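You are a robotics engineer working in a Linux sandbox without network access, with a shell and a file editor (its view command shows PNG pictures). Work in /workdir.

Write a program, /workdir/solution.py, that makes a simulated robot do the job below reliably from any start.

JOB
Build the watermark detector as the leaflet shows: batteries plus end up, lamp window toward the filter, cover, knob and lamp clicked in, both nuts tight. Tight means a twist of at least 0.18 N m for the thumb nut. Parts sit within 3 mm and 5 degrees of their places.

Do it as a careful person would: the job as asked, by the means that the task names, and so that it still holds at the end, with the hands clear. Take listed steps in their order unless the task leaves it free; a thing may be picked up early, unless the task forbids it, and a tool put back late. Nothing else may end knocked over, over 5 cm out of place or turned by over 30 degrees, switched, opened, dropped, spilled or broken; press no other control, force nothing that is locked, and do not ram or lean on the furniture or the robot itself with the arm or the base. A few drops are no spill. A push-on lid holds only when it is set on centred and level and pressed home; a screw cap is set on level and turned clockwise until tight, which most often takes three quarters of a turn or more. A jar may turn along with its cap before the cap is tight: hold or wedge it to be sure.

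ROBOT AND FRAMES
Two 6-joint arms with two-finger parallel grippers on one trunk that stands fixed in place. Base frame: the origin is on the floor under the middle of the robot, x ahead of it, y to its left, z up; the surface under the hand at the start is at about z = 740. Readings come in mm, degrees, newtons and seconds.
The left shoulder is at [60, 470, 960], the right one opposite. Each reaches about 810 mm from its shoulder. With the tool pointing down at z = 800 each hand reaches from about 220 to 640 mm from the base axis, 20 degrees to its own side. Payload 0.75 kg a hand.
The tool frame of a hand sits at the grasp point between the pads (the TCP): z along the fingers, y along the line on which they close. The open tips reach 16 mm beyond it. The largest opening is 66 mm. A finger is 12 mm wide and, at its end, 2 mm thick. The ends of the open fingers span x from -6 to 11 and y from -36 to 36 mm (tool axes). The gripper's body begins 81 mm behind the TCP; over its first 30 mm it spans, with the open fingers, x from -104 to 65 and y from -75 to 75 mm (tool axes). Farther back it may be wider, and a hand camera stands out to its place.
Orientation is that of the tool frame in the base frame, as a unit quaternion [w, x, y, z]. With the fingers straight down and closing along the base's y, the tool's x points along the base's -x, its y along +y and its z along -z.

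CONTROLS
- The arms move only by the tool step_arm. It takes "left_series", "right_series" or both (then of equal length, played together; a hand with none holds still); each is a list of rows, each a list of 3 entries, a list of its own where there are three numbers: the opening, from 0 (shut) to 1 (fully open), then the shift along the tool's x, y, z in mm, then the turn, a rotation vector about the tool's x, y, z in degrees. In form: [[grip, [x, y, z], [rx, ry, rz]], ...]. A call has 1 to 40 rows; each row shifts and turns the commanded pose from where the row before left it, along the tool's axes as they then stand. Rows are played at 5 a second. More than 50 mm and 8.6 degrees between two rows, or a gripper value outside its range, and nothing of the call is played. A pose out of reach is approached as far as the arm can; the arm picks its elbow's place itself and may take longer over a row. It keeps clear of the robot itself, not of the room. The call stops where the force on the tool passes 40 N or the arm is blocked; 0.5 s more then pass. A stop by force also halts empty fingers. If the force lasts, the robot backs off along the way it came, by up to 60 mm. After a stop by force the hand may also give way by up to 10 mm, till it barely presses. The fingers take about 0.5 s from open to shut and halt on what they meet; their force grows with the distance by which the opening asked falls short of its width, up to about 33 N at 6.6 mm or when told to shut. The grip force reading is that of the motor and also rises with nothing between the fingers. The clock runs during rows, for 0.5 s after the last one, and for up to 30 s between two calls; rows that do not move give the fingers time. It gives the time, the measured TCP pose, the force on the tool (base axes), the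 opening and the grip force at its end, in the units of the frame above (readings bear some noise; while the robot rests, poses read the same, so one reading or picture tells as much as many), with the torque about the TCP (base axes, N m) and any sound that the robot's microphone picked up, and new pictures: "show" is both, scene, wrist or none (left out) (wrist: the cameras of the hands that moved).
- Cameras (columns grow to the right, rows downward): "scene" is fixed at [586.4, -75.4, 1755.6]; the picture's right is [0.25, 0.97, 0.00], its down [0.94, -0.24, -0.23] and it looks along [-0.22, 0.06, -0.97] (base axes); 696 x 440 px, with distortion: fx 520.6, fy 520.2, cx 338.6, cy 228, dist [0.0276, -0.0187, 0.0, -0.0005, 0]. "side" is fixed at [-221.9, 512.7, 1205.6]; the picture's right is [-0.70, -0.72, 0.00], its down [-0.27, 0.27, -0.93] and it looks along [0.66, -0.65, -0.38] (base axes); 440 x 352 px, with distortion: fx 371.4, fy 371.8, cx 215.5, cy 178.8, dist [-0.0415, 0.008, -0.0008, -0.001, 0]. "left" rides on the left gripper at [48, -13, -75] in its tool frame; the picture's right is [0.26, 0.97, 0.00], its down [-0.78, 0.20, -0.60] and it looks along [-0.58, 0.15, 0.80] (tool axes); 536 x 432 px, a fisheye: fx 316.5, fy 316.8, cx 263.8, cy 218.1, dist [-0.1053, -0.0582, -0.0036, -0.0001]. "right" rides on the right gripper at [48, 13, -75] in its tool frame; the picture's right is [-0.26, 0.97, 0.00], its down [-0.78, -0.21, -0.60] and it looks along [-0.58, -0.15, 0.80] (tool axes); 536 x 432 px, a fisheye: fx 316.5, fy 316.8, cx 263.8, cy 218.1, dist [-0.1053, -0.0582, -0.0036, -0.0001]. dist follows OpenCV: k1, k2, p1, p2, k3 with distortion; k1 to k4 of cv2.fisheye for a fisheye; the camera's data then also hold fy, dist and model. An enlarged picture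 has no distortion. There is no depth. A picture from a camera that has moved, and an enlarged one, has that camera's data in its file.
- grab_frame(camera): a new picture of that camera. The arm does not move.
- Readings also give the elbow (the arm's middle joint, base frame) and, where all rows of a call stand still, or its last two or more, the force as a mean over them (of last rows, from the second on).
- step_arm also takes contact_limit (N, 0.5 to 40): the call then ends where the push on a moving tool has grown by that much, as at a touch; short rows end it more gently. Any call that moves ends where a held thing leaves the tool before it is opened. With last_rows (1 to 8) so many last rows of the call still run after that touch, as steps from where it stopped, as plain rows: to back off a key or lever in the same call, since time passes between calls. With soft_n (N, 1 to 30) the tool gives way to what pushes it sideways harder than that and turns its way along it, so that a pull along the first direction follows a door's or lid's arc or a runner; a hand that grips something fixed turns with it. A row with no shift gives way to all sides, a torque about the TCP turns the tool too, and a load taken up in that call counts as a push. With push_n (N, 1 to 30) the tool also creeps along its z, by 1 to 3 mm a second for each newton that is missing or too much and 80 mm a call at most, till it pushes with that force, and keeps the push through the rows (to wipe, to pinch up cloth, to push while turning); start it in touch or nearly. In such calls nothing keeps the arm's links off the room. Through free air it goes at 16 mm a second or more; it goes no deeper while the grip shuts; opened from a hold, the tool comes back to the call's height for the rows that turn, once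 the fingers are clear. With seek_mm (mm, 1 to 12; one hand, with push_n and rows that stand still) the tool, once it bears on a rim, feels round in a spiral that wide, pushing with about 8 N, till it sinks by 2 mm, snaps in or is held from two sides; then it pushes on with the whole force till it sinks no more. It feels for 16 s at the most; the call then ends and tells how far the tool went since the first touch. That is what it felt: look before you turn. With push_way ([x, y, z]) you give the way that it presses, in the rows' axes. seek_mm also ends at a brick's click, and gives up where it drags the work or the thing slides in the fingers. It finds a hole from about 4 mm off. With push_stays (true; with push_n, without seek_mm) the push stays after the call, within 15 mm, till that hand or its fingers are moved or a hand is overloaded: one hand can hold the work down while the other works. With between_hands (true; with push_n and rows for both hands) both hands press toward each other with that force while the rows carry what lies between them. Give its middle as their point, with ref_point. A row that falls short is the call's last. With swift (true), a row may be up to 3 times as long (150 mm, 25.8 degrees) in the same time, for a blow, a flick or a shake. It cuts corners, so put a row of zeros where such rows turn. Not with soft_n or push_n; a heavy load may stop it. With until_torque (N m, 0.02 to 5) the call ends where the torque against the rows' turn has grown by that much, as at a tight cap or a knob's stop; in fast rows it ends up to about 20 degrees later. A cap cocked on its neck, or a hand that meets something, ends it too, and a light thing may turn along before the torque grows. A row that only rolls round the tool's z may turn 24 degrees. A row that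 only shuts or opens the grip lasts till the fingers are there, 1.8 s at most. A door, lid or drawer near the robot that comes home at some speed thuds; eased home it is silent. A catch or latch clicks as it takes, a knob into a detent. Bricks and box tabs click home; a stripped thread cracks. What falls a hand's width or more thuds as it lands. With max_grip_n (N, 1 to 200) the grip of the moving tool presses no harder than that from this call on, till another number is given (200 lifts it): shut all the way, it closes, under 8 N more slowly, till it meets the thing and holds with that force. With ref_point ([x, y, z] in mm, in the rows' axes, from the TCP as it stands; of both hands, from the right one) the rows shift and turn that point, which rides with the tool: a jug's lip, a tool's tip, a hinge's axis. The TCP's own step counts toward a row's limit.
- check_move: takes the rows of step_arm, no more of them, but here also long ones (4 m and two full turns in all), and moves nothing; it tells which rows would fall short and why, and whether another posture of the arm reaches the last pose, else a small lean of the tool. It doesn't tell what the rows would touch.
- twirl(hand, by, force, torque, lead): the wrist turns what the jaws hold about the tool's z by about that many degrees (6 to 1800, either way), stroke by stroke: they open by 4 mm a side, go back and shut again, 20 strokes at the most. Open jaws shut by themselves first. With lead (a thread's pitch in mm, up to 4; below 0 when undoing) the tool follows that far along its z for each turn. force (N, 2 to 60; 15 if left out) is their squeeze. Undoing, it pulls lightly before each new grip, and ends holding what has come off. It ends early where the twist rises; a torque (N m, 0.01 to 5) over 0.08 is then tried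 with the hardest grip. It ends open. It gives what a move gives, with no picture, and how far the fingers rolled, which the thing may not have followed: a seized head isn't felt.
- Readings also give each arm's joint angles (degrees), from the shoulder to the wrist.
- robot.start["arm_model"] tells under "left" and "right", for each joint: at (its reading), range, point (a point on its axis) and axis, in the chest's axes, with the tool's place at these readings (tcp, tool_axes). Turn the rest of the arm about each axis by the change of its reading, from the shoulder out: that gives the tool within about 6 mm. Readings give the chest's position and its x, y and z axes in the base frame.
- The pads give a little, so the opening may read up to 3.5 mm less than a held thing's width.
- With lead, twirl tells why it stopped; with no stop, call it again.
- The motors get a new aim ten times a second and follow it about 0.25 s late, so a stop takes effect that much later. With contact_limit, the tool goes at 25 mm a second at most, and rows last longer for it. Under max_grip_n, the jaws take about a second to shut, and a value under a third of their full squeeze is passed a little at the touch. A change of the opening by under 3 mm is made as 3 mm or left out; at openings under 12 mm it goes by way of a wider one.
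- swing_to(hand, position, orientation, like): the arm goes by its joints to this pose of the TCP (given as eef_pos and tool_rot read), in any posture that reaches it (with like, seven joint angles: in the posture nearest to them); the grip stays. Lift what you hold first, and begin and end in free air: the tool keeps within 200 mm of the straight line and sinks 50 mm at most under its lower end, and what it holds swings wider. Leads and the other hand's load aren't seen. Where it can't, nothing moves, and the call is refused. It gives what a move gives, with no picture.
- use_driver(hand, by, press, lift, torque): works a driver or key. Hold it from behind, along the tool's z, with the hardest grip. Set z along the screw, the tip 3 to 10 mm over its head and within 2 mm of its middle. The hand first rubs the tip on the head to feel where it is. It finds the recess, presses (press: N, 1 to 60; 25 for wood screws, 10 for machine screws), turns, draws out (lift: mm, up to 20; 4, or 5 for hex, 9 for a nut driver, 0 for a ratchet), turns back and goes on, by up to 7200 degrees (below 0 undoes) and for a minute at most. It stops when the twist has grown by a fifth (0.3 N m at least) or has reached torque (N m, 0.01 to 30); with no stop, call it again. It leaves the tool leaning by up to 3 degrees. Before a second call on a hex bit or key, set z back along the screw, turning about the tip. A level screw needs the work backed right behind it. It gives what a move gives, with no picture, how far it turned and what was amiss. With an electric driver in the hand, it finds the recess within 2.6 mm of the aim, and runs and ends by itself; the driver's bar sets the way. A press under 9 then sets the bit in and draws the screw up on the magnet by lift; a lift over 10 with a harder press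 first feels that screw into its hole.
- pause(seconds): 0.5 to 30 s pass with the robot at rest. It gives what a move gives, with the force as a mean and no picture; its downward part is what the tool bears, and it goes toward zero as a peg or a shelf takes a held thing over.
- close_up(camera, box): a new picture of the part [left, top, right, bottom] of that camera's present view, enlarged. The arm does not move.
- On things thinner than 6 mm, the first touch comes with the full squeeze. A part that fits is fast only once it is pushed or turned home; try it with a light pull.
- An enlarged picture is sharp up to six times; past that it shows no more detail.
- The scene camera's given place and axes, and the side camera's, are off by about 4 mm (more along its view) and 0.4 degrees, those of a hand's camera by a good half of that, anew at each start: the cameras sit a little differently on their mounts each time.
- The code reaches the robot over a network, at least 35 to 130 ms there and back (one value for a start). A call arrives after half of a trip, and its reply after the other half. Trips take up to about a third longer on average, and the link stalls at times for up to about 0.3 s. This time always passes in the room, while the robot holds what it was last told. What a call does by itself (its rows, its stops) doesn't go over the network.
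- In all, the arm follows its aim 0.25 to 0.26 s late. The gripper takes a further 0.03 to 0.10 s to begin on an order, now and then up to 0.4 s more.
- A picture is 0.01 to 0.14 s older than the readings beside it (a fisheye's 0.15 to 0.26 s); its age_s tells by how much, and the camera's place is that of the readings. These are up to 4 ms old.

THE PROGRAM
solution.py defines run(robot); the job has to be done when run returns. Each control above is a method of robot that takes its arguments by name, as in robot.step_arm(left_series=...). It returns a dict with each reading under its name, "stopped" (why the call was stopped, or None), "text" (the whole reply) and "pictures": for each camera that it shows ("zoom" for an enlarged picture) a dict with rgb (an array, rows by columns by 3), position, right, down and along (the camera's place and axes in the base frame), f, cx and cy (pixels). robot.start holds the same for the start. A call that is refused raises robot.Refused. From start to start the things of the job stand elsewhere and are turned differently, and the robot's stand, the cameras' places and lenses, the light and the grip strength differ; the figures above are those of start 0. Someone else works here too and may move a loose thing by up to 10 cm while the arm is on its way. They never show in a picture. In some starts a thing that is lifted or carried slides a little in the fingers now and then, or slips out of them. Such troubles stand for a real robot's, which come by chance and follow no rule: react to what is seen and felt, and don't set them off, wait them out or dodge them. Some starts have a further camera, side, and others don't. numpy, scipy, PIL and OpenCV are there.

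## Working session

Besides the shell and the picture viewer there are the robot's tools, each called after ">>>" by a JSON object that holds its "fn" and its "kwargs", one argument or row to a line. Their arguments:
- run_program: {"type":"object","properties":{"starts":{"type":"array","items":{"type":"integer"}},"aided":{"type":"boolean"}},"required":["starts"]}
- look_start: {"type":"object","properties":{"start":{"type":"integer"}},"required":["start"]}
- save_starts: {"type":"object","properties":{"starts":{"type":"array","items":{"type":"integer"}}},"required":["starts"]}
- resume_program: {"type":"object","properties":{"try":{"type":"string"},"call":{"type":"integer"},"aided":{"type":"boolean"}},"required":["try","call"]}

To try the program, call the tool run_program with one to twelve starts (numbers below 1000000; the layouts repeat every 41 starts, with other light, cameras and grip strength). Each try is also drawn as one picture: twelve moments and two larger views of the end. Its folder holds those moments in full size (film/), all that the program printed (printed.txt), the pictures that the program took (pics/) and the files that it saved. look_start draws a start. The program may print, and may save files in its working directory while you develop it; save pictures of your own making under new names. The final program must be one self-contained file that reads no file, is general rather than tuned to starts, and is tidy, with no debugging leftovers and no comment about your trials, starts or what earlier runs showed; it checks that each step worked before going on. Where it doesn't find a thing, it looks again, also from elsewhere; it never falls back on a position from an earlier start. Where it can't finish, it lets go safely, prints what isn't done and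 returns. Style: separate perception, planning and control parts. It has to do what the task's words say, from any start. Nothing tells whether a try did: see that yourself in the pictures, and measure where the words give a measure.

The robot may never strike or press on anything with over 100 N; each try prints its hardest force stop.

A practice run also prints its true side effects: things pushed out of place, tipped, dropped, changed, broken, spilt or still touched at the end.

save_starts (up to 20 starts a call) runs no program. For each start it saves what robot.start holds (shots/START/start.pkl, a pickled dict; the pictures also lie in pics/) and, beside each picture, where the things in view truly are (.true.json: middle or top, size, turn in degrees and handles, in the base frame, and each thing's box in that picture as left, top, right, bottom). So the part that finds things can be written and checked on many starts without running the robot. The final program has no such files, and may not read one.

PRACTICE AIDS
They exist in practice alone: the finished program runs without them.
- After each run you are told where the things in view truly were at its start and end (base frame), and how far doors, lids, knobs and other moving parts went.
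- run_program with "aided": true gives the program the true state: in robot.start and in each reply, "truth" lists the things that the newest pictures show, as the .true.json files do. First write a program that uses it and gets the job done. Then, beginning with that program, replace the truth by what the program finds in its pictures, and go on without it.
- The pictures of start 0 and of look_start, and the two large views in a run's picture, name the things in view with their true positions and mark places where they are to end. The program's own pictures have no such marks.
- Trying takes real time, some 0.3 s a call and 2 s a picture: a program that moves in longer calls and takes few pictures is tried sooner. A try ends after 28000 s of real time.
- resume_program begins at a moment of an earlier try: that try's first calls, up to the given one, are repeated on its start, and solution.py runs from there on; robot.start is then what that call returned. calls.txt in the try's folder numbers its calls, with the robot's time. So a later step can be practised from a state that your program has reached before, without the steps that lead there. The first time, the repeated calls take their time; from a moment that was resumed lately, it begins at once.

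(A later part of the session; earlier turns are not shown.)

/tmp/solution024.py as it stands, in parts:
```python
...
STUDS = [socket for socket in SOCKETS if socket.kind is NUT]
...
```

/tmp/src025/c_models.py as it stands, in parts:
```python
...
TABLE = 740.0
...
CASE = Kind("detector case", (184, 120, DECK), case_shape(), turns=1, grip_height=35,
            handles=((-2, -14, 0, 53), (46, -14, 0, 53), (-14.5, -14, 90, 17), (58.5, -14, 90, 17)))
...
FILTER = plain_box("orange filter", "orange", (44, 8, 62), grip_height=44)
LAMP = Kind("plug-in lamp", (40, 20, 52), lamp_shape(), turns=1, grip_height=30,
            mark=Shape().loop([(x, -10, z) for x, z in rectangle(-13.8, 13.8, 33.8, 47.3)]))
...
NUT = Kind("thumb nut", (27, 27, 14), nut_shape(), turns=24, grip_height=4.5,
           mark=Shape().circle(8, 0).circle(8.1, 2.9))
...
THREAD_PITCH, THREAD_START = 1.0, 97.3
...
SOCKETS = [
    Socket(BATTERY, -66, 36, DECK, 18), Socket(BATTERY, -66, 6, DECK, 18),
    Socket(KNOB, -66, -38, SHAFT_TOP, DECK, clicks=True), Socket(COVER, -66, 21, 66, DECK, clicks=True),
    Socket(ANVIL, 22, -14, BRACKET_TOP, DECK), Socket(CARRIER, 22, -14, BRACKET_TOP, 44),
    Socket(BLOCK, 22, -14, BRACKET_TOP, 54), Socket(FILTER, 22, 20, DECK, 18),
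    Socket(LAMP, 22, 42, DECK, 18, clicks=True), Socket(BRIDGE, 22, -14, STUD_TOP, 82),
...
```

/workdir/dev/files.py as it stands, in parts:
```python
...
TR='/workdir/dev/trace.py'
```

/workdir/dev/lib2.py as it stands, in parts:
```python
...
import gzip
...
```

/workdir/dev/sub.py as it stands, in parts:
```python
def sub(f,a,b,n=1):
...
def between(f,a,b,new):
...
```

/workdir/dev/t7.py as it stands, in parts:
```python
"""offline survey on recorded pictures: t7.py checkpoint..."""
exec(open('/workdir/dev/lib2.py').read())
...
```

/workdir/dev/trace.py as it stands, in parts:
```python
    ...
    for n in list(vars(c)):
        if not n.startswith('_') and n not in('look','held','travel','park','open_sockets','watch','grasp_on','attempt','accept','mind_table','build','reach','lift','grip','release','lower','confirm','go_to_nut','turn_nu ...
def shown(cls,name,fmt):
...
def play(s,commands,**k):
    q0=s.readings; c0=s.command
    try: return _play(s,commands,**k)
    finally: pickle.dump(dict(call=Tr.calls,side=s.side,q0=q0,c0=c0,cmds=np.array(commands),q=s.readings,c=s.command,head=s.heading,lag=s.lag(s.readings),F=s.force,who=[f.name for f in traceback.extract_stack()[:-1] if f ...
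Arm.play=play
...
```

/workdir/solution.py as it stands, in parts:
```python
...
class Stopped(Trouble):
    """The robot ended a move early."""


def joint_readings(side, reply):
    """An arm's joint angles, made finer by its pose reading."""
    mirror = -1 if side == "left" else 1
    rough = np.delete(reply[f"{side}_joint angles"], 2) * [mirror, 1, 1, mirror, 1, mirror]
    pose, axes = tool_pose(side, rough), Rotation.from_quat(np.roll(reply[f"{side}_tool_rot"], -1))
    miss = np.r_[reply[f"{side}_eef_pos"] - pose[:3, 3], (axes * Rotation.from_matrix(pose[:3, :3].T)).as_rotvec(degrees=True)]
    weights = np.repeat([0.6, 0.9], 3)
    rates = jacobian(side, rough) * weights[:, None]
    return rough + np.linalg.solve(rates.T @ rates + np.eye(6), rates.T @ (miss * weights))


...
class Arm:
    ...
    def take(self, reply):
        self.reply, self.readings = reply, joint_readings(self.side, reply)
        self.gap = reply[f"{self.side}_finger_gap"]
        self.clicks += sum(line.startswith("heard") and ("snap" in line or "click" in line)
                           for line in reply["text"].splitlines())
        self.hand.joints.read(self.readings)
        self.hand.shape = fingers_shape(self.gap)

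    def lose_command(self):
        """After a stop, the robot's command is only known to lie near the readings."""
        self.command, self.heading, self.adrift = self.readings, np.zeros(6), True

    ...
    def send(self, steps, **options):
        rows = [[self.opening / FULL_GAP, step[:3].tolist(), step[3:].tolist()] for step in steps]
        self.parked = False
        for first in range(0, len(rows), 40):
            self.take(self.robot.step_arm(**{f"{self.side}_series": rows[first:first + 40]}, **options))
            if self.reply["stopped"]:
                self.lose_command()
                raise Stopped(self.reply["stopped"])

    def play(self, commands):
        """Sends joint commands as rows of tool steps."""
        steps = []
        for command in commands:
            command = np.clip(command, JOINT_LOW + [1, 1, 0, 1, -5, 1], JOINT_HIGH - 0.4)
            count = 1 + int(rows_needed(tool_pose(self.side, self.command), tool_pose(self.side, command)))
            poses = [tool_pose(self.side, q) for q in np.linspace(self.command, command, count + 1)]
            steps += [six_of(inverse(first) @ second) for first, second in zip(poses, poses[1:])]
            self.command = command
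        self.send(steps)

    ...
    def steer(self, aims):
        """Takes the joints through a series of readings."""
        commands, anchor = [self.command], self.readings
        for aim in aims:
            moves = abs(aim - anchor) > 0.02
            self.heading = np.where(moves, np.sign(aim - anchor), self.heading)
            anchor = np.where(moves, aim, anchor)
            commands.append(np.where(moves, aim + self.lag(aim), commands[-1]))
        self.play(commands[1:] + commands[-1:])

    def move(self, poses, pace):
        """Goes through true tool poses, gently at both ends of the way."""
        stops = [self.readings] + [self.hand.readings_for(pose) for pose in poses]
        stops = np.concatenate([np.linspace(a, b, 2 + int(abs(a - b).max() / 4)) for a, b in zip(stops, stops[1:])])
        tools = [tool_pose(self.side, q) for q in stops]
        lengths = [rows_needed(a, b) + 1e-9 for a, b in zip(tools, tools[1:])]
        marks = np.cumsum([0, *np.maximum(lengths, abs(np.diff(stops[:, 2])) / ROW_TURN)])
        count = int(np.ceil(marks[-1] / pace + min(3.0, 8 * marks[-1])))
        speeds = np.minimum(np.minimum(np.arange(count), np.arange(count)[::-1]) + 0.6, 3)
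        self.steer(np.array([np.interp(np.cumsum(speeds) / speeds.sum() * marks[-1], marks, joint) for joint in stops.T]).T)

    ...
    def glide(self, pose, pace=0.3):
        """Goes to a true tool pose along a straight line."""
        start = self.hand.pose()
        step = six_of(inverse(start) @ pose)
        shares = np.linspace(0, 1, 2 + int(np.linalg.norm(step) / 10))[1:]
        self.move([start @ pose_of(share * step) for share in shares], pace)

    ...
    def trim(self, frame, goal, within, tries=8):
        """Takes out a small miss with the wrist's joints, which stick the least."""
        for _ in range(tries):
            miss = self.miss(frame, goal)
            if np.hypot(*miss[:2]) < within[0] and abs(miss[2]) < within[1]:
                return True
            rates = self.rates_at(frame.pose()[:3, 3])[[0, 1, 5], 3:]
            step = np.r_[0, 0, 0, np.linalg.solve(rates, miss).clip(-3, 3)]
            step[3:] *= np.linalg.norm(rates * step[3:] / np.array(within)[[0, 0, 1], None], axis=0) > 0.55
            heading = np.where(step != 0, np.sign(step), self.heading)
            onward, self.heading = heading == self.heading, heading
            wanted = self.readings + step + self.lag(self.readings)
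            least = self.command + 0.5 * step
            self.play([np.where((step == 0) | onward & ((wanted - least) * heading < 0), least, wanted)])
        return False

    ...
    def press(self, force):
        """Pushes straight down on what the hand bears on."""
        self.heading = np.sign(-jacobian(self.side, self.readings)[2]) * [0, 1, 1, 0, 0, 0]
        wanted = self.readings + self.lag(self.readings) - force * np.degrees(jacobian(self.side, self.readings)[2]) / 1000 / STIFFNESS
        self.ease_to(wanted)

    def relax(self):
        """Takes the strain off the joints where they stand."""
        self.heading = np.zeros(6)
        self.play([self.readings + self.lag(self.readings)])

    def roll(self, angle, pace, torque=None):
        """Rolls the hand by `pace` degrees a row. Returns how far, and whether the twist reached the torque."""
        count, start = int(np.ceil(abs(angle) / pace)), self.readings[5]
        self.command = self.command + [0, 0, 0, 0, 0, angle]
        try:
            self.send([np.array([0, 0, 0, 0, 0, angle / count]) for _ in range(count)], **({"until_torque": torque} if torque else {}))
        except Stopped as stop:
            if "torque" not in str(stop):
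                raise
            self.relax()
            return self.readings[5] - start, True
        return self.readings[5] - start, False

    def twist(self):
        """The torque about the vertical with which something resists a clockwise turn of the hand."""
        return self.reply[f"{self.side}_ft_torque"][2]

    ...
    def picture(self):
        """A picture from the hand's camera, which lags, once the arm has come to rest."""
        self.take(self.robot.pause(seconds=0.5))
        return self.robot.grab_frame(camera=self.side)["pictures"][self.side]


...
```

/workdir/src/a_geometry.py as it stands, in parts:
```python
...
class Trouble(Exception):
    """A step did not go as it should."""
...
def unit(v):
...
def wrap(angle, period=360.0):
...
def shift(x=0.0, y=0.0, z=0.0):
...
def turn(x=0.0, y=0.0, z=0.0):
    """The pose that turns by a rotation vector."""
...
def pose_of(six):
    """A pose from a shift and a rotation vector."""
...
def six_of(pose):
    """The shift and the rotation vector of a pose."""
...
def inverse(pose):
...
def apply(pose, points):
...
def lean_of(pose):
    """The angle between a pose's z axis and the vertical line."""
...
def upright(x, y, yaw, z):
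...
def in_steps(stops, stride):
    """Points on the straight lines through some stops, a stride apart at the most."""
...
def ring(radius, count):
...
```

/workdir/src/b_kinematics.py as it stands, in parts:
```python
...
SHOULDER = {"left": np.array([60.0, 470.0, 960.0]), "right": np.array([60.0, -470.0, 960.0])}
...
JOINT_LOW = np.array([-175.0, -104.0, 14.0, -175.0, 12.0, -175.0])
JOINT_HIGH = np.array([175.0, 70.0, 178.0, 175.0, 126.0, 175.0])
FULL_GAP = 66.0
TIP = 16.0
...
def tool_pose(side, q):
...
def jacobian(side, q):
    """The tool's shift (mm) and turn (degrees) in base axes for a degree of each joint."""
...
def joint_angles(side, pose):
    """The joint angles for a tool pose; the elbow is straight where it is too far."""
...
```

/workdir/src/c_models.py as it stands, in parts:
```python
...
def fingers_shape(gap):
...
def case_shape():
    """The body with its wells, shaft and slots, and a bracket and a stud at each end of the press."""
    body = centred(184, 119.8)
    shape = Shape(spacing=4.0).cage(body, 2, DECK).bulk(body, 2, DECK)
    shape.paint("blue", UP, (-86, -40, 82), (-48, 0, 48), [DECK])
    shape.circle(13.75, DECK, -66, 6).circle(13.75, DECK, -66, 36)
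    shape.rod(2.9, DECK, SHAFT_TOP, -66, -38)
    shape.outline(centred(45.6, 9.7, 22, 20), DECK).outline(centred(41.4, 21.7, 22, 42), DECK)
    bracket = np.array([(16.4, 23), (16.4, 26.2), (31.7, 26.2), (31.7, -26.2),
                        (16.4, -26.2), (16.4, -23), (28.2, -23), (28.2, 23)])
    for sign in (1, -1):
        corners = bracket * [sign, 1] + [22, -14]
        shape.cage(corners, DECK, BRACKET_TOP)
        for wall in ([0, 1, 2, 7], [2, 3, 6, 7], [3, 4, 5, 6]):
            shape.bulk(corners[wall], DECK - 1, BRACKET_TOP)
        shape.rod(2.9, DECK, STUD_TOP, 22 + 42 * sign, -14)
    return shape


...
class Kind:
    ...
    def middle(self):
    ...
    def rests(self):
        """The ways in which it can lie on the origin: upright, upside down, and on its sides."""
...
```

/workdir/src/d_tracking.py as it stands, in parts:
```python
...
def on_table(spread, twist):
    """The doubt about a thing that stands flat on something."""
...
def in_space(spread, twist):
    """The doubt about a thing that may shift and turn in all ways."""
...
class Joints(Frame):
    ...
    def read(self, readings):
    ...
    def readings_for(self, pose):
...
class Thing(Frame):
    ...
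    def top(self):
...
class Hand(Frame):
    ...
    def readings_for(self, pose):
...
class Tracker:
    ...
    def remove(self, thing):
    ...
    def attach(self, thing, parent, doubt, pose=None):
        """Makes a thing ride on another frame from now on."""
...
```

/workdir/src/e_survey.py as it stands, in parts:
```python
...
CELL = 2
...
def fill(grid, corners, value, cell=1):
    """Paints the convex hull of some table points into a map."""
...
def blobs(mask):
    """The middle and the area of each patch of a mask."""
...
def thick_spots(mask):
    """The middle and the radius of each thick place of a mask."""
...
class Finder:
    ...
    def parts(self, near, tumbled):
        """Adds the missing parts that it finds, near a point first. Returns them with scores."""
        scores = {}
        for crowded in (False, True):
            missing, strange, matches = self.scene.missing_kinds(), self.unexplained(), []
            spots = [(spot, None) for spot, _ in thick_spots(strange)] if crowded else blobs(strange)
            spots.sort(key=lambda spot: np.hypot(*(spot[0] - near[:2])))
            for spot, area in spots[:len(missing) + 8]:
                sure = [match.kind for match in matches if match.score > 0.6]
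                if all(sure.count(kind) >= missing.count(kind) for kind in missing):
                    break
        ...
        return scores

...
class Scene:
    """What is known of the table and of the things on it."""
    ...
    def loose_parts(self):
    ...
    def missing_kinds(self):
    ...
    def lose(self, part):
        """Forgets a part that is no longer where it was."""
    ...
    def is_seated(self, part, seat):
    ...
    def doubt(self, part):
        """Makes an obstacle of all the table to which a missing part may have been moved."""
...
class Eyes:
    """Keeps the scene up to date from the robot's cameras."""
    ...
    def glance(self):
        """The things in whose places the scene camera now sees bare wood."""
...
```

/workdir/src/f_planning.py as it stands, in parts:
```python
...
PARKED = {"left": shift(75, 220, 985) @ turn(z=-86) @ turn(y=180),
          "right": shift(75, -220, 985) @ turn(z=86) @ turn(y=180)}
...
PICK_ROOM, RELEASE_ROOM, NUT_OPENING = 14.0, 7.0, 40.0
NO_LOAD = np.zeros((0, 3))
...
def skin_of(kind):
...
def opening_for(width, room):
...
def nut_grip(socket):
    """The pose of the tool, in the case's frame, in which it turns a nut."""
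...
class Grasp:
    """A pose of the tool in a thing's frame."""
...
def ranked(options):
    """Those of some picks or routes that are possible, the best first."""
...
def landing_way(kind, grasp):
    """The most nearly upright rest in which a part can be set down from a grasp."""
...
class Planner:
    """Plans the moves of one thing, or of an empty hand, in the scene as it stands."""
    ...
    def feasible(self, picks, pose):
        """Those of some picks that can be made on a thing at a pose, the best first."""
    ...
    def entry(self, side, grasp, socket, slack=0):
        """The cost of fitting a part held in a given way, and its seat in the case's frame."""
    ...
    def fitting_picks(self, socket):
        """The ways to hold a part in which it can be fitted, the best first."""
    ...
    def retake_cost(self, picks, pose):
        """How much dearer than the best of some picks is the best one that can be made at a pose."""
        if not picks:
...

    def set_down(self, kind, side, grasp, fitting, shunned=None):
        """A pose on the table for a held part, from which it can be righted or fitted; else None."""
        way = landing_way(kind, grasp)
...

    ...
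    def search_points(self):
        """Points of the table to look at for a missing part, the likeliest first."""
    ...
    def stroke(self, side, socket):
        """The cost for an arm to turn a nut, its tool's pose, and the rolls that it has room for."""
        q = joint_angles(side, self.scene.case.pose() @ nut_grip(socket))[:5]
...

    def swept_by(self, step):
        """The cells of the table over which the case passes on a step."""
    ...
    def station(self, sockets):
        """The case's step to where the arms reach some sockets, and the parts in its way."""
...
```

```bash
cd /workdir && cat > src/g_control.py <<'EOF'
# ======================================================================================
# Control: one soft arm with friction in its joints
# ======================================================================================

FRICTION = np.array([0.13, 0.44, 0.0, 0.14, 0.27, 0.25])
FRICTION_BY_LOAD = np.array([0.0, 0.97, 0.75, 0.0, 0.0, 0.0])
DROOP = np.array([0.0, 0.24, 0.0, 0.0, -0.05, 0.0])
DROOP_BY_LOAD = np.array([0.0, -2.06, -0.62, -1.5, -1.5, 0.0])
STIFFNESS = np.array([2.7, 4.0, 3.7, 1.5, 2.5, 1.0])
SHOULDER_ONLY, ROLL_ONLY = np.eye(6)[[1, 5]]
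JOINT_SIGNS = {"left": np.array([-1, 1, 1, -1, 1, -1]), "right": np.ones(6)}
ROW_SHIFT, ROW_TURN, MOST_ROWS = 44.0, 8.0, 40


class Stopped(Trouble):
    """The robot ended a move early."""


def joint_readings(side, reply):
    """An arm's joint angles, made finer by its pose reading."""
    rough = np.delete(reply[f"{side}_joint angles"], 2) * JOINT_SIGNS[side]
    pose, axes = tool_pose(side, rough), Rotation.from_quat(np.roll(reply[f"{side}_tool_rot"], -1))
    twist = (axes * Rotation.from_matrix(pose[:3, :3].T)).as_rotvec(degrees=True)
    miss = np.r_[reply[f"{side}_eef_pos"] - pose[:3, 3], twist]
    weights = np.repeat([0.6, 0.9], 3)
    rates = jacobian(side, rough) * weights[:, None]
    return rough + np.linalg.solve(rates.T @ rates + np.eye(6), rates.T @ (miss * weights))


def rows_needed(side, first, second):
    """How many rows, at the least, it takes from one set of joint angles to another."""
    step = six_of(inverse(tool_pose(side, first)) @ tool_pose(side, second))
    return max(np.linalg.norm(step[:3]) / ROW_SHIFT, np.linalg.norm(step[3:]) / ROW_TURN)


class Arm:
    """Moves a hand to true poses. Each joint's command leads its aim by its droop and friction."""

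    def __init__(self, robot, hand):
        self.robot, self.hand, self.side = robot, hand, hand.side
        self.opening, self.parked, self.clicks = FULL_GAP, False, 0
        self.sag = {-1: 0.0, 0: 0.0, 1: 0.0}
        self.take(robot.start)
        self.lose_command()

    def take(self, reply):
        self.reply, self.readings = reply, joint_readings(self.side, reply)
        self.gap = reply[f"{self.side}_finger_gap"]
        self.clicks += sum(line.startswith("heard") and ("snap" in line or "click" in line)
                           for line in reply["text"].splitlines())
        self.hand.joints.read(self.readings)
        self.hand.shape = fingers_shape(self.gap)

    def lose_command(self):
        """After a stop, the robot's command is only known to lie near the readings."""
        self.command, self.heading, self.adrift = self.readings, np.zeros(6), True

    def lifts(self):
        """How far the hand rises for a degree of each joint."""
        return jacobian(self.side, self.readings)[2]

    def command_for(self, readings):
        """The command under which the joints, headed as they are, come to rest at some readings."""
        loads = -jacobian(self.side, readings)[2] / 10
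        lag = DROOP + DROOP_BY_LOAD * loads + self.heading * (FRICTION + FRICTION_BY_LOAD * loads)
        return readings + lag + SHOULDER_ONLY * self.sag[self.heading[1]]

    def excess(self):
        """How far the command lies beyond what it takes to keep the joints where they are."""
        return self.command - self.command_for(self.readings)

    def send(self, steps, **options):
        rows = [[self.opening / FULL_GAP, step[:3].tolist(), step[3:].tolist()] for step in steps]
        self.parked = False
        for first in range(0, len(rows), MOST_ROWS):
            series = {f"{self.side}_series": rows[first:first + MOST_ROWS]}
            self.take(self.robot.step_arm(**series, **options))
            if self.reply["stopped"]:
                self.lose_command()
                raise Stopped(self.reply["stopped"])

    def play(self, commands):
        """Sends joint commands as rows of tool steps."""
        steps = []
        for command in commands:
            command = np.clip(command, JOINT_LOW + [1, 1, 0, 1, -5, 1], JOINT_HIGH - 0.4)
            count = 2 + int(rows_needed(self.side, self.command, command))
            poses = [tool_pose(self.side, q) for q in np.linspace(self.command, command, count)]
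            steps += [six_of(inverse(a) @ b) for a, b in itertools.pairwise(poses)]
            self.command = command
        self.send(steps)

    def ease_to(self, command):
        self.play(np.linspace(self.command, command, 5)[1:])

    def steer(self, aims):
        """Takes the joints through a series of readings."""
        commands, anchor = [self.command], self.readings
        for aim in aims:
            moves = abs(aim - anchor) > 0.02
            self.heading = np.where(moves, np.sign(aim - anchor), self.heading)
            anchor = np.where(moves, aim, anchor)
            commands.append(np.where(moves, self.command_for(aim), commands[-1]))
        self.play(commands[1:] + commands[-1:])

    def move(self, poses, pace):
        """Goes through true tool poses, gently at both ends of the way."""
        stops = in_steps([self.readings] + [self.hand.readings_for(pose) for pose in poses], 4)
        lengths = [rows_needed(self.side, a, b) + 1e-9 for a, b in itertools.pairwise(stops)]
        marks = np.cumsum([0, *np.maximum(lengths, abs(np.diff(stops[:, 2])) / ROW_TURN)])
        rows = np.arange(np.ceil(marks[-1] / pace + min(3.0, 8 * marks[-1])))
        speeds = np.minimum(np.minimum(rows, rows[::-1]) + 0.6, 3)
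        progress = np.cumsum(speeds) / speeds.sum() * marks[-1]
        self.steer(np.array([np.interp(progress, marks, joint) for joint in stops.T]).T)

    def learn_sag(self):
        """After a move through free air, corrects the shoulder's lag by the height missed."""
        miss = self.lifts() @ self.excess() / self.lifts()[1]
        self.sag[self.heading[1]] += 0.3 * np.clip(miss, -0.5, 0.5)

    def glide(self, pose, pace=0.3):
        """Goes to a true tool pose along a straight line."""
        start = self.hand.pose()
        step = six_of(inverse(start) @ pose)
        shares = np.linspace(0, 1, 2 + int(np.linalg.norm(step) / 10))[1:]
        self.move([start @ pose_of(share * step) for share in shares], pace)

    def height(self):
        return self.hand.pose()[2, 3]

    def rise(self, height):
        self.glide(shift(z=height) @ self.hand.pose())

    def rates_at(self, frame):
        """How a frame that rides on the hand shifts and turns for a degree of each joint."""
        rates = jacobian(self.side, self.hand.joints.angles())
        rates[:3] += np.cross(np.radians(rates[3:].T), (frame.pose() - self.hand.pose())[:3, 3]).T
        return rates

    def miss(self, frame, goal):
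        """How a frame on the hand would miss a goal in x, y and yaw if the shoulder lowered it."""
        arc, way = self.rates_at(frame)[:3, 1], (goal - frame.pose())[:3, 3]
        return np.r_[way[:2] - arc[:2] * way[2] / arc[2], six_of(goal @ inverse(frame.pose()))[5]]

    def trim(self, frame, goal, shift_allowed, turn_allowed, tries):
        """Takes out a small miss with the wrist's joints, which stick the least."""
        allowed = np.array([[shift_allowed], [shift_allowed], [turn_allowed]])
        for _ in range(tries):
            miss = self.miss(frame, goal)
            if np.hypot(*miss[:2]) < shift_allowed and abs(miss[2]) < turn_allowed:
                break
            rates = self.rates_at(frame)[[0, 1, 5], 3:]
            step = np.r_[0, 0, 0, np.linalg.solve(rates, miss).clip(-3, 3)]
            step[3:] *= np.linalg.norm(rates * step[3:] / allowed, axis=0) > 0.55
            heading = np.where(step != 0, np.sign(step), self.heading)
            onward, self.heading = heading == self.heading, heading
            wanted, least = self.command_for(self.readings + step), self.command + 0.5 * step
            too_short = onward & ((wanted - least) * heading < 0)
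            self.play([np.where((step == 0) | too_short, least, wanted)])

    def dip(self, depth, insist=True):
        """Lowers the hand by its shoulder; if it insists, on top of any push. Returns how far."""
        before = self.height()
        if depth > 0.3:
            push = max(0, self.excess()[1]) if insist and self.heading[1] > 0 else 0
            self.steer([self.readings + SHOULDER_ONLY * (push - depth / self.lifts()[1])])
        return before - self.height()

    def rub(self, frame, goal, past):
        """Slides a held part that bears on a rim toward a goal, aiming past it for the friction."""
        miss = self.miss(frame, goal)
        miss[:2] += past * unit(miss[:2])
        rates = self.rates_at(frame)[[0, 1, 5], 3:]
        step = np.r_[0, 0, 0, np.linalg.solve(rates, miss).clip(-2, 2)]
        moves = abs(step) > [1, 1, 1, 0.12, 0.12, 0.4]
        self.heading = np.where(moves, np.sign(step), self.heading)
        wanted = self.command_for(self.readings) + step + 0.1 * self.heading
        self.ease_to(np.where(moves, wanted, self.command))

    def press(self, force):
        """Pushes straight down on what the hand bears on."""
        self.heading = np.sign(-self.lifts()) * [0, 1, 1, 0, 0, 0]
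        torques = -force * np.degrees(self.lifts()) / 1000
        self.ease_to(self.command_for(self.readings) + torques / STIFFNESS)

    def relax(self):
        """Takes the strain off the joints where they stand."""
        self.heading = np.zeros(6)
        self.play([self.command_for(self.readings)])

    def roll(self, angle, pace, torque=None):
        """Rolls the hand by `pace` degrees a row. Returns how far, and whether it met a torque."""
        count, start = int(np.ceil(abs(angle) / pace)), self.readings[5]
        options = {"until_torque": torque} if torque else {}
        self.command = self.command + ROLL_ONLY * angle
        try:
            self.send([ROLL_ONLY * angle / count for _ in range(count)], **options)
        except Stopped as stop:
            if "torque" not in str(stop):
                raise
            self.relax()
            return self.readings[5] - start, True
        return self.readings[5] - start, False

    def twist(self):
        """The torque with which something resists a clockwise turn of the hand."""
        return self.reply[f"{self.side}_ft_torque"][2]

    def set_fingers(self, opening):
        self.opening = float(opening)
        self.play([self.command] * 2)

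    def swing(self, pose):
        """Goes to a pose of the readings by the robot's joint move, which resets its command."""
        angles = joint_angles(self.side, pose)
        orientation = np.roll(Rotation.from_matrix(pose[:3, :3]).as_quat(), 1)
        like = np.insert(angles * JOINT_SIGNS[self.side], 2, 0.0)
        self.take(self.robot.swing_to(hand=self.side, position=pose[:3, 3].tolist(),
                                      orientation=orientation.tolist(), like=like.tolist()))
        self.command, self.heading, self.adrift = angles, np.zeros(6), False

    def picture(self):
        """A picture from the hand's camera, which lags, once the arm has come to rest."""
        self.take(self.robot.pause(seconds=0.5))
        return self.robot.grab_frame(camera=self.side)["pictures"][self.side]
EOF
cat > src/h_skills.py <<'EOF'
# ======================================================================================
# Control: what the hands can do under the eyes of their cameras
# ======================================================================================

SNUG_TORQUE, TIGHT_TORQUE = 0.15, 0.27
CLICK_FORCES = (8, 14, 20, 25, 30)
CALIBRATION_POSTURES = ((440, 960, 15, 0), (510, 910, 0, 50), (510, 910, 0, -50))


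class Hands:
    """The skills of the two arms. One arm works at a time, while the other is parked."""

    def __init__(self, robot, scene, eyes):
        self.scene, self.tracker, self.eyes = scene, scene.tracker, eyes
        self.arms = {side: Arm(robot, hand) for side, hand in self.tracker.hands.items()}

    # Looking

    def look(self, arm, focus=None):
        return self.eyes.look(arm.hand, arm.picture(), focus)

    def watch(self, arm, thing, shift_allowed=25, turn_allowed=30):
        """Looks at a thing that has to be about where it was. Returns all things seen."""
        before = thing.pose()
        seen = self.look(arm, thing)
        if thing not in seen and thing in self.scene.loose_parts():
            self.scene.lose(thing)
        change = six_of(inverse(before) @ thing.pose())
        turned = np.linalg.norm(change[3:5] if thing.kind.is_round else change[3:])
        if thing not in seen or np.linalg.norm(change[:3]) > shift_allowed or turned > turn_allowed:
            raise Trouble(f"the {thing.kind.name} is not where it was")
        return seen

    def peer(self, point, bearing, distances=(180, 240)):
        """Takes a hand's camera to see a point from about a bearing. Returns the arm, or None."""
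        viewpoint = Planner(self.scene).viewpoint(point, bearing, distances)
        if viewpoint is None:
            return None
        side, tool = viewpoint
        self.arms[side].opening = FULL_GAP
        self.travel(self.arms[side], tool)
        return self.arms[side]

    def inspect(self, thing, bearing):
        """Looks at a thing from a bearing. Returns whether it was seen."""
        arm = self.peer(thing.middle(), bearing)
        return arm is not None and thing in self.look(arm, thing)

    def seek(self, point, bearing, thorough):
        """Looks round a point for any parts that are missing; for a thorough look, from near."""
        distances = (190, 250) if thorough else (250,)
        if self.scene.missing_kinds() and (arm := self.peer(point, bearing, distances)):
            self.eyes.seek(arm.hand, arm.picture(), point, thorough)

    def refit(self, part):
        """Finds a part anew from near."""
        point = part.middle()
        if arm := self.peer(point, 180):
            self.tracker.remove(part)
            self.eyes.seek(arm.hand, arm.picture(), point, thorough=True)

    def mind_table(self):
        """Keeps away from wherever a loose thing may have been moved meanwhile."""
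        for thing in self.eyes.glance():
            if thing is self.scene.case:
                raise Trouble("the case has been moved")
            self.scene.doubt(thing)

    def calibrate(self, arm):
        """Looks at the kit in a few postures, from which the tracker learns the arm's errors."""
        toward = self.scene.case.pose()[:2, 3] - SHOULDER[arm.side][:2]
        bearing = np.degrees(np.arctan2(toward[1], toward[0]))
        for radius, height, tilt, roll in CALIBRATION_POSTURES:
            place = SHOULDER[arm.side][:2] + unit(toward) * min(radius, np.hypot(*toward))
            self.travel(arm, upright(*place, bearing + roll, height) @ turn(y=180 - tilt))
            self.look(arm)

    # Moving

    def travel(self, arm, goal):
        """Takes a hand that is in free air to a pose, over all that stands between."""
        for other in self.arms.values():
            if other is not arm:
                self.park(other)
        if arm.adrift:
            arm.swing(tool_pose(arm.side, arm.command))
        part, gap = self.held(arm), max(arm.gap, arm.opening)
        load = apply(part.local, skin_of(part.kind)) if part else NO_LOAD
        path = Planner(self.scene, part).path(arm.side, arm.hand.pose(), goal, gap, load)
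        if path is None:
            raise Trouble(f"the {arm.side} arm has no free path")
        arm.move(path, 0.55 if part else 0.8)
        arm.learn_sag()

    def park(self, arm):
        if not arm.parked:
            self.travel(arm, PARKED[arm.side])
            arm.parked = arm.adrift = True

    def fold_up(self):
        """Takes both arms from their start to where they leave the table in view."""
        for side, arm in self.arms.items():
            arm.swing(PARKED[side])
            arm.parked = True

    def reach(self, arm, goal, slack):
        """Brings an open hand that is near a pose right there, but for some slack in its height."""
        stalls = 0
        for _ in range(6):
            if arm.height() < goal[2, 3] - slack - 0.5:
                arm.glide(shift(z=5) @ goal)
            arm.trim(arm.hand, goal, 0.8, 1.5, tries=4)
            height = arm.height() - goal[2, 3]
            if height < slack or stalls == 2:
                break
            stalls = stalls + 1 if arm.dip(height) < 0.5 else 0
        if arm.height() > goal[2, 3] + 4:
            raise Trouble("the fingers bear on something")

    # Taking and setting down

    def held(self, arm):
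        return next((thing for thing in self.scene.things if thing.parent is arm.hand), None)

    def grasp_on(self, arm):
        return Grasp(inverse(self.held(arm).local), arm.gap + 1)

    def grip(self, arm, thing, grasp):
        """Closes a hand on a thing."""
        def above(height):
            return shift(z=height) @ thing.pose() @ grasp.tool

        clear = max(12.0, thing.top() + 4 - apply(above(0), [0, 0, TIP])[2])
        is_low = min(thing.kind.size) < 20 and thing.kind is not FILTER
        arm.opening = opening_for(grasp.width, PICK_ROOM)
        self.travel(arm, above(clear + 22))
        self.watch(arm, thing, 10, 12)
        arm.glide(above(clear))
        arm.trim(arm.hand, above(clear), (arm.opening - grasp.width) / 4, 2.5, tries=5)
        arm.glide(above(2))
        self.look(arm, thing)
        self.reach(arm, above(0), 1.5 if is_low else 2.5)
        arm.set_fingers(0)
        if not max(2, grasp.width - 18) < arm.gap < grasp.width + 4:
            raise Trouble(f"the fingers missed the {thing.kind.name}")

    def take(self, route):
        """Grips and lifts a part, which rides on the hand from then on. Returns the arm."""
        arm = self.arms[route.side]
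        self.grip(arm, route.part, route.grasp)
        self.tracker.attach(route.part, arm.hand, [1.0, 1.0, 0.5, 1.5, 1.5, 2.0])
        arm.rise(30)
        self.watch(arm, route.part)
        self.mind_table()
        return arm

    def lower(self, arm, goal):
        """Lowers a held part straight toward a goal, till it bears on something."""
        part = self.held(arm)
        while (height := part.pose()[2, 3] - goal[2, 3]) > 3:
            step = min(height, 14)
            arm.glide(shift(z=height - step) @ goal @ inverse(part.local), 0.2)
            if part.pose()[2, 3] - goal[2, 3] > height - 0.4 * step:
                break
        for _ in range(5):
            if arm.dip(4) < 1.0:
                break

    def release(self, arm, parent, room):
        """Lets go of a part that now rests on the table (no parent) or on the case."""
        part = self.held(arm)
        self.tracker.attach(part, parent, in_space(1, 1.5))
        arm.relax()
        arm.set_fingers(opening_for(arm.gap + 1, room))
        arm.rise(part.top() + TIP + 18 - arm.height())

    def set_down(self, arm, socket=None, shunned=None):
        """Puts a held part on the table, within reach for a socket or out of a shunned area."""
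        part = self.held(arm)
        if part.kind.plain and landing_way(part.kind, self.grasp_on(arm)) == 1:
            part.local = part.local @ part.kind.rests()[1]
        planner = Planner(self.scene, part)
        for fitting in (planner.fitting_picks(socket) if socket else [], []):
            goal = planner.set_down(part.kind, arm.side, self.grasp_on(arm), fitting, shunned)
            if goal is not None:
                break
        else:
            self.let_down(arm)
            raise Trouble(f"there is no room for the {part.kind.name}")
        self.travel(arm, shift(z=20) @ goal @ inverse(part.local))
        self.look(arm, part)
        self.lower(arm, goal)
        self.release(arm, None, PICK_ROOM)
        self.tracker.attach(part, None, on_table(2, 2), shift(*(part.pose() - goal)[:2, 3]) @ goal)
        self.watch(arm, part)

    def let_down(self, arm):
        """Lets go of a held part on whatever is right below it."""
        part = self.held(arm)
        self.lower(arm, shift(z=TABLE - part.middle()[2]) @ part.pose())
        self.release(arm, None, PICK_ROOM)
        self.scene.lose(part)

    def slide_case(self, step):
        """Draws the case over the table by one of its brackets."""
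        case = self.scene.case
        picks = Planner(self.scene).picks(CASE, case.pose())
        picks = Planner(self.scene, case).feasible(picks, shift(*step) @ case.pose())
        if not picks:
            raise Trouble("the case cannot be moved within reach")
        arm, grasp = self.arms[picks[0].side], picks[0].grasp
        self.grip(arm, case, grasp)
        self.mind_table()
        if self.scene.stale:
            raise Trouble("something may lie in the case's way")
        start = arm.hand.pose()
        arm.glide(shift(*(step + 6 * unit(step))) @ start, 0.15)
        arm.relax()
        moved = shift(*(arm.hand.pose() - start)[:2, 3])
        self.tracker.attach(case, None, on_table(4, 3), moved @ case.pose())
        arm.set_fingers(opening_for(grasp.width, PICK_ROOM))
        arm.rise(95)
        self.watch(arm, case)

    # Fitting

    def enter(self, arm, socket, seat):
        """Brings a held part's foot into the mouth of its socket."""
        def mouth(height=0.0):
            return self.scene.case.pose() @ shift(z=socket.mouth - socket.seat + height) @ seat

        part = self.held(arm)
        depth, leeway = (2.2, 2.5) if socket.mouth - socket.seat > 4 else (0.0, 0.9)
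        self.travel(arm, mouth(20) @ inverse(part.local))
        for _ in range(4):
            if self.scene.case not in self.watch(arm, part):
                self.mind_table()
            arm.glide(mouth(6) @ inverse(part.local))
            self.watch(arm, part)
            arm.trim(part, mouth(), 0.4, 10 if part.kind.is_round else 0.4, tries=8)
            for rubs in range(4):
                height = (part.pose() - mouth())[2, 3]
                arm.dip(height + 5, insist=height > 2)
                self.watch(arm, part)
                miss = (part.pose() - mouth())[:3, 3]
                if miss[2] < -depth and np.hypot(*miss[:2]) < leeway:
                    return
                arm.rub(part, mouth(), 0.5 + rubs)
            arm.glide(mouth(16) @ inverse(part.local))
        raise Trouble(f"the {part.kind.name} does not go in")

    def push_home(self, arm, socket, seat):
        """Takes a held part from the mouth of its socket to its seat, and through its click."""
        part, case = self.held(arm), self.scene.case
        for tries in range(7):
            self.lower(arm, case.pose() @ seat)
            for force in CLICK_FORCES:
                if socket.clicks and not arm.clicks:
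                    arm.press(force)
            arm.relax()
            self.watch(arm, part)
            if socket.clicks and arm.clicks:
                return
            if self.scene.is_seated(part, seat) and (tries > 2 or not socket.clicks):
                return
            if tries % 3 == 2:
                arm.rise(4)
            above = case.pose() @ seat
            above[2, 3] = part.pose()[2, 3]
            arm.rub(part, above, 0.7 if tries % 3 == 1 else 0.3)
            arm.dip(5)
        raise Trouble(f"the {part.kind.name} does not go home")

    def go_to_nut(self, socket):
        """Sets an open hand round the nut on a stud. Returns the arm and its span of rolls."""
        planner = Planner(self.scene)
        strokes = {arm: planner.stroke(side, socket) for side, arm in self.arms.items()}
        arm = min(strokes, key=lambda arm: strokes[arm][0] + arm.parked)
        cost, tool, span = strokes[arm]
        if cost == np.inf:
            raise Trouble("no hand can turn the nut")
        arm.opening = NUT_OPENING
        tool = inverse(self.scene.case.pose()) @ tool
        self.travel(arm, shift(z=36) @ self.scene.case.pose() @ tool)
        self.watch(arm, self.scene.case)
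        arm.glide(shift(z=2) @ self.scene.case.pose() @ tool)
        return arm, span

    def turn_nut(self, nut, socket, angle, torque=None):
        """Turns a nut clockwise by an angle, stroke by stroke. Returns whether it met a torque."""
        arm, span = self.go_to_nut(socket)
        start, end = span if angle > 0 else span[::-1]
        pace = 2 if torque == TIGHT_TORQUE else 15
        turned, met = 0.0, False
        for _ in range(45):
            self.look(arm, nut)
            goal = arm.hand.pose()
            goal[:3, 3] = (self.scene.case.pose() @ nut_grip(socket))[:3, 3]
            self.reach(arm, goal, 2.5)
            arm.relax()
            arm.set_fingers(0)
            if abs(arm.gap - NUT.size[0]) > 5:
                raise Trouble("the fingers missed the nut")
            limits = angle - turned, end - arm.command[5], MOST_ROWS * pace * np.sign(angle)
            rolled, met = arm.roll(min(limits, key=abs), pace, torque)
            turned, met = turned + rolled, met or torque == TIGHT_TORQUE and arm.twist() > torque
            nut.local = shift(z=-THREAD_PITCH * rolled / 360) @ nut.local
            arm.set_fingers(NUT_OPENING)
            if met or abs(turned) > abs(angle) - 15:
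                break
            arm.roll(start - arm.command[5], 23)
        arm.rise(36)
        self.look(arm, nut)
        return met
EOF
cat > src/i_job.py <<'EOF'
# ======================================================================================
# The job
# ======================================================================================

ATTEMPTS = 9


class Job:
    """Builds the detector step by step, and takes up a step anew where it went wrong."""

    def __init__(self, robot):
        self.robot, self.scene = robot, Scene()
        self.tracker, self.eyes = self.scene.tracker, Eyes(robot, self.scene)
        self.hands = Hands(robot, self.scene, self.eyes)
        self.fitted, self.calibrated, self.tight = {}, False, False

    def open_sockets(self):
        return [socket for socket in SOCKETS if socket not in self.fitted]

    def routes(self, parts, socket=None, shunned=None):
        """The next picks of those of some parts that a hand can take, in their order."""
        routes = (Planner(self.scene, part).route(part, socket, shunned) for part in parts)
        return filter(None, routes)

    def survey(self):
        """Looks over the table from above, and with the hands' cameras for what is missing then."""
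        for arm in self.hands.arms.values():
            self.hands.park(arm)
        doubtful = self.eyes.survey()
        if not self.calibrated:
            for arm in self.hands.arms.values():
                self.hands.calibrate(arm)
            self.calibrated = True
        for part in doubtful:
            self.hands.refit(part)
        if self.scene.missing_kinds():
            self.search()
        self.scene.stale = False

    def search(self):
        """Looks for missing parts from several sides where one was lost, and then all over."""
        if self.scene.lost_at is not None:
            for bearing in (180, 90, -90):
                self.hands.seek(np.r_[self.scene.lost_at[:2], TABLE + 15], bearing, thorough=True)
        for point in Planner(self.scene).search_points():
            self.hands.seek(point, 180, thorough=False)

    def free_hand(self, arm):
        """Gets a hand empty and into free air, whatever it was doing."""
        part = self.hands.held(arm)
        arm.relax()
        if part and arm.gap > 3:
            arm.rise(np.clip(TABLE + 170 - arm.height(), 0, 30))
            self.hands.look(arm, part)
            self.hands.set_down(arm)
            return
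        if part:
            self.scene.lose(part)
        elif arm.opening == 0:
            arm.set_fingers(opening_for(arm.gap, RELEASE_ROOM))
        arm.rise(np.clip(TABLE + 150 - arm.height(), 0, 90))

    def attempt(self, step, *arguments):
        """Does a step; after a trouble it frees the hands, looks over the table and tries again."""
        for attempt in range(ATTEMPTS):
            try:
                for arm in self.hands.arms.values():
                    if attempt and not arm.parked:
                        self.free_hand(arm)
                if self.scene.stale:
                    self.survey()
                return step(*arguments)
            except (Trouble, self.robot.Refused) as trouble:
                print(f"trouble: {trouble}")
                self.scene.stale = True
        raise Trouble("a step failed too often")

    def relocate(self, route, socket=None, shunned=None):
        self.hands.set_down(self.hands.take(route), socket, shunned)
        if self.scene.stale:
            self.survey()

    def clear(self, area, parts):
        """Moves the first of some parts that a hand can take out of an area."""
        route = next(self.routes(parts, shunned=area), None)
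        if route is None:
            raise Trouble("no hand can clear the way")
        self.relocate(route, shunned=area)

    def make_room(self):
        """Slides the case to where the arms reach its open sockets, after clearing its way."""
        for _ in SOCKETS:
            planner = Planner(self.scene, self.scene.case)
            step, in_way = planner.station(self.open_sockets() or STUDS)
            if step is None or not step.any():
                return
            if not in_way:
                self.hands.slide_case(step)
                return
            self.clear(planner.swept_by(step), in_way)

    def gather(self):
        """Brings far parts nearer while the case is still low enough to reach over."""
        for socket in self.open_sockets():
            for part in self.scene.loose_parts():
                if part.kind is socket.kind is not FILTER and part in self.scene.things:
                    route = next(self.routes([part], socket), None)
                    if route and not route.direct and lean_of(route.grasp.tool) > 25:
                        self.relocate(route, socket)

    def unblock(self, part):
        """Moves the nearest neighbour away from a part that no hand can take."""
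        gaps = {other: np.linalg.norm(other.middle() - part.middle()) - other.kind.radius
                for other in self.scene.loose_parts() if other is not part}
        around = fill(np.zeros_like(self.scene.table), ring(110, 16) + part.middle()[:2], 1, CELL)
        self.clear(around, [other for other in sorted(gaps, key=gaps.get) if gaps[other] < 110])

    def find_mark(self, part):
        """Looks at a part from the two sides on which its mark may be, till it is known which."""
        x, y, z = part.pose()[:3, 1 if part.kind is LAMP else 2]
        bearings = wrap(np.degrees(np.arctan2(y, x)) * (abs(z) < 0.7) + np.array([180, 0]))
        for bearing in sorted(bearings, key=abs, reverse=True):
            if not part.oriented:
                self.hands.inspect(part, bearing)

    def fetch(self, socket):
        """Gets a part into a hand so that it can be fitted. Returns the arm and the part's seat."""
        for _ in range(7):
            parts = [part for part in self.scene.loose_parts() if part.kind is socket.kind]
            if not parts:
                raise Trouble(f"the {socket.kind.name} is not in sight")
            if not Planner(self.scene).fitting_picks(socket):
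                self.make_room()
            if not Planner(self.scene).fitting_picks(socket):
                raise Trouble(f"no hand reaches the place of the {socket.kind.name}")
            for part in parts:
                self.find_mark(part)
            routes = ranked(self.routes(parts, socket))
            if not routes:
                self.unblock(parts[0])
            elif not routes[0].direct:
                self.relocate(routes[0], socket)
            else:
                arm = self.hands.take(routes[0])
                planner = Planner(self.scene, routes[0].part)
                cost, seat = planner.entry(arm.side, self.hands.grasp_on(arm), socket, slack=3)
                if cost < np.inf:
                    return arm, seat
                self.hands.set_down(arm, socket)
        raise Trouble(f"the {socket.kind.name} cannot be taken as it must be held")

    def confirm(self, arm, part, socket, seat):
        """Checks that a part that has been let go sits on its seat, if need be from other sides."""
        case = self.scene.case
        self.tracker.attach(part, case, [0.6, 0.6, 0.2, 0.3, 0.3, 1.0], case.pose() @ seat)
        self.fitted[socket] = part
        seen = part in self.hands.look(arm, part)
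        if not seen and not any(self.hands.inspect(part, bearing) for bearing in (180, 120, -120)):
            self.scene.lose(self.fitted.pop(socket))
            raise Trouble(f"the {part.kind.name} does not sit in its place")

    def fit(self, socket):
        """Fetches a part and puts it into its socket; a nut is only started on its thread."""
        if socket in self.fitted:
            return
        arm, seat = self.fetch(socket)
        part, arm.clicks = self.hands.held(arm), 0
        self.hands.enter(arm, socket, seat)
        if socket.kind is NUT:
            seat = shift(z=THREAD_START - socket.seat) @ seat
        self.hands.push_home(arm, socket, seat)
        if socket.kind is NUT:
            arm.dip(3)
            arm.roll(np.clip(150 - arm.command[5], 10, 120), 12, SNUG_TORQUE)
        self.hands.release(arm, self.scene.case, RELEASE_ROOM)
        self.confirm(arm, part, socket, seat)

    def slack(self, socket):
        """How far a nut is above its seat."""
        return self.fitted[socket].local[2, 3] - socket.seat

    def screw(self, socket, depth, torque=None):
        """Screws a nut down by a depth, or till it meets a torque. Returns whether it did."""
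        return self.hands.turn_nut(self.fitted[socket], socket, 360 * depth / THREAD_PITCH, torque)

    def run_down(self, socket):
        """Screws a nut down to just above the bridge, which tips if pressed at one end alone."""
        for _ in range(3):
            if self.slack(socket) < 2.2 or self.screw(socket, self.slack(socket) - 1, SNUG_TORQUE):
                return
        raise Trouble("the nut does not run down")

    def tighten(self):
        """Draws the nuts snug and then tight, by turns, and checks that the bridge lies level."""
        for socket in sorted(STUDS, key=self.slack, reverse=True):
            self.screw(socket, self.slack(socket) + 2, SNUG_TORQUE)
        low, high = sorted(STUDS, key=self.slack)
        if self.slack(high) - self.slack(low) > 2.8:
            self.screw(low, -1)
            raise Trouble("the bridge has tipped")
        self.screw(high, 1.5, TIGHT_TORQUE)
        if not all([self.screw(socket, 1.5, TIGHT_TORQUE) for socket in (low, high)]):
            raise Trouble("a nut does not get tight")
        self.tight = True

    def build(self):
        self.hands.fold_up()
        self.attempt(self.make_room)
        self.attempt(self.gather)
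        for socket in SOCKETS:
            self.attempt(self.fit, socket)
            if socket in STUDS:
                self.attempt(self.run_down, socket)
        self.attempt(self.tighten)

    def finish(self):
        """Lets go of everything, takes the hands clear and tells what is not done."""
        for arm in self.hands.arms.values():
            for _ in range(3):
                try:
                    if not arm.parked:
                        self.free_hand(arm)
                        self.hands.park(arm)
                except (Trouble, self.robot.Refused) as trouble:
                    print(f"trouble: {trouble}")
        undone = [f"fitting the {socket.kind.name}" for socket in self.open_sockets()]
        if not self.tight:
            undone.append("tightening the nuts")
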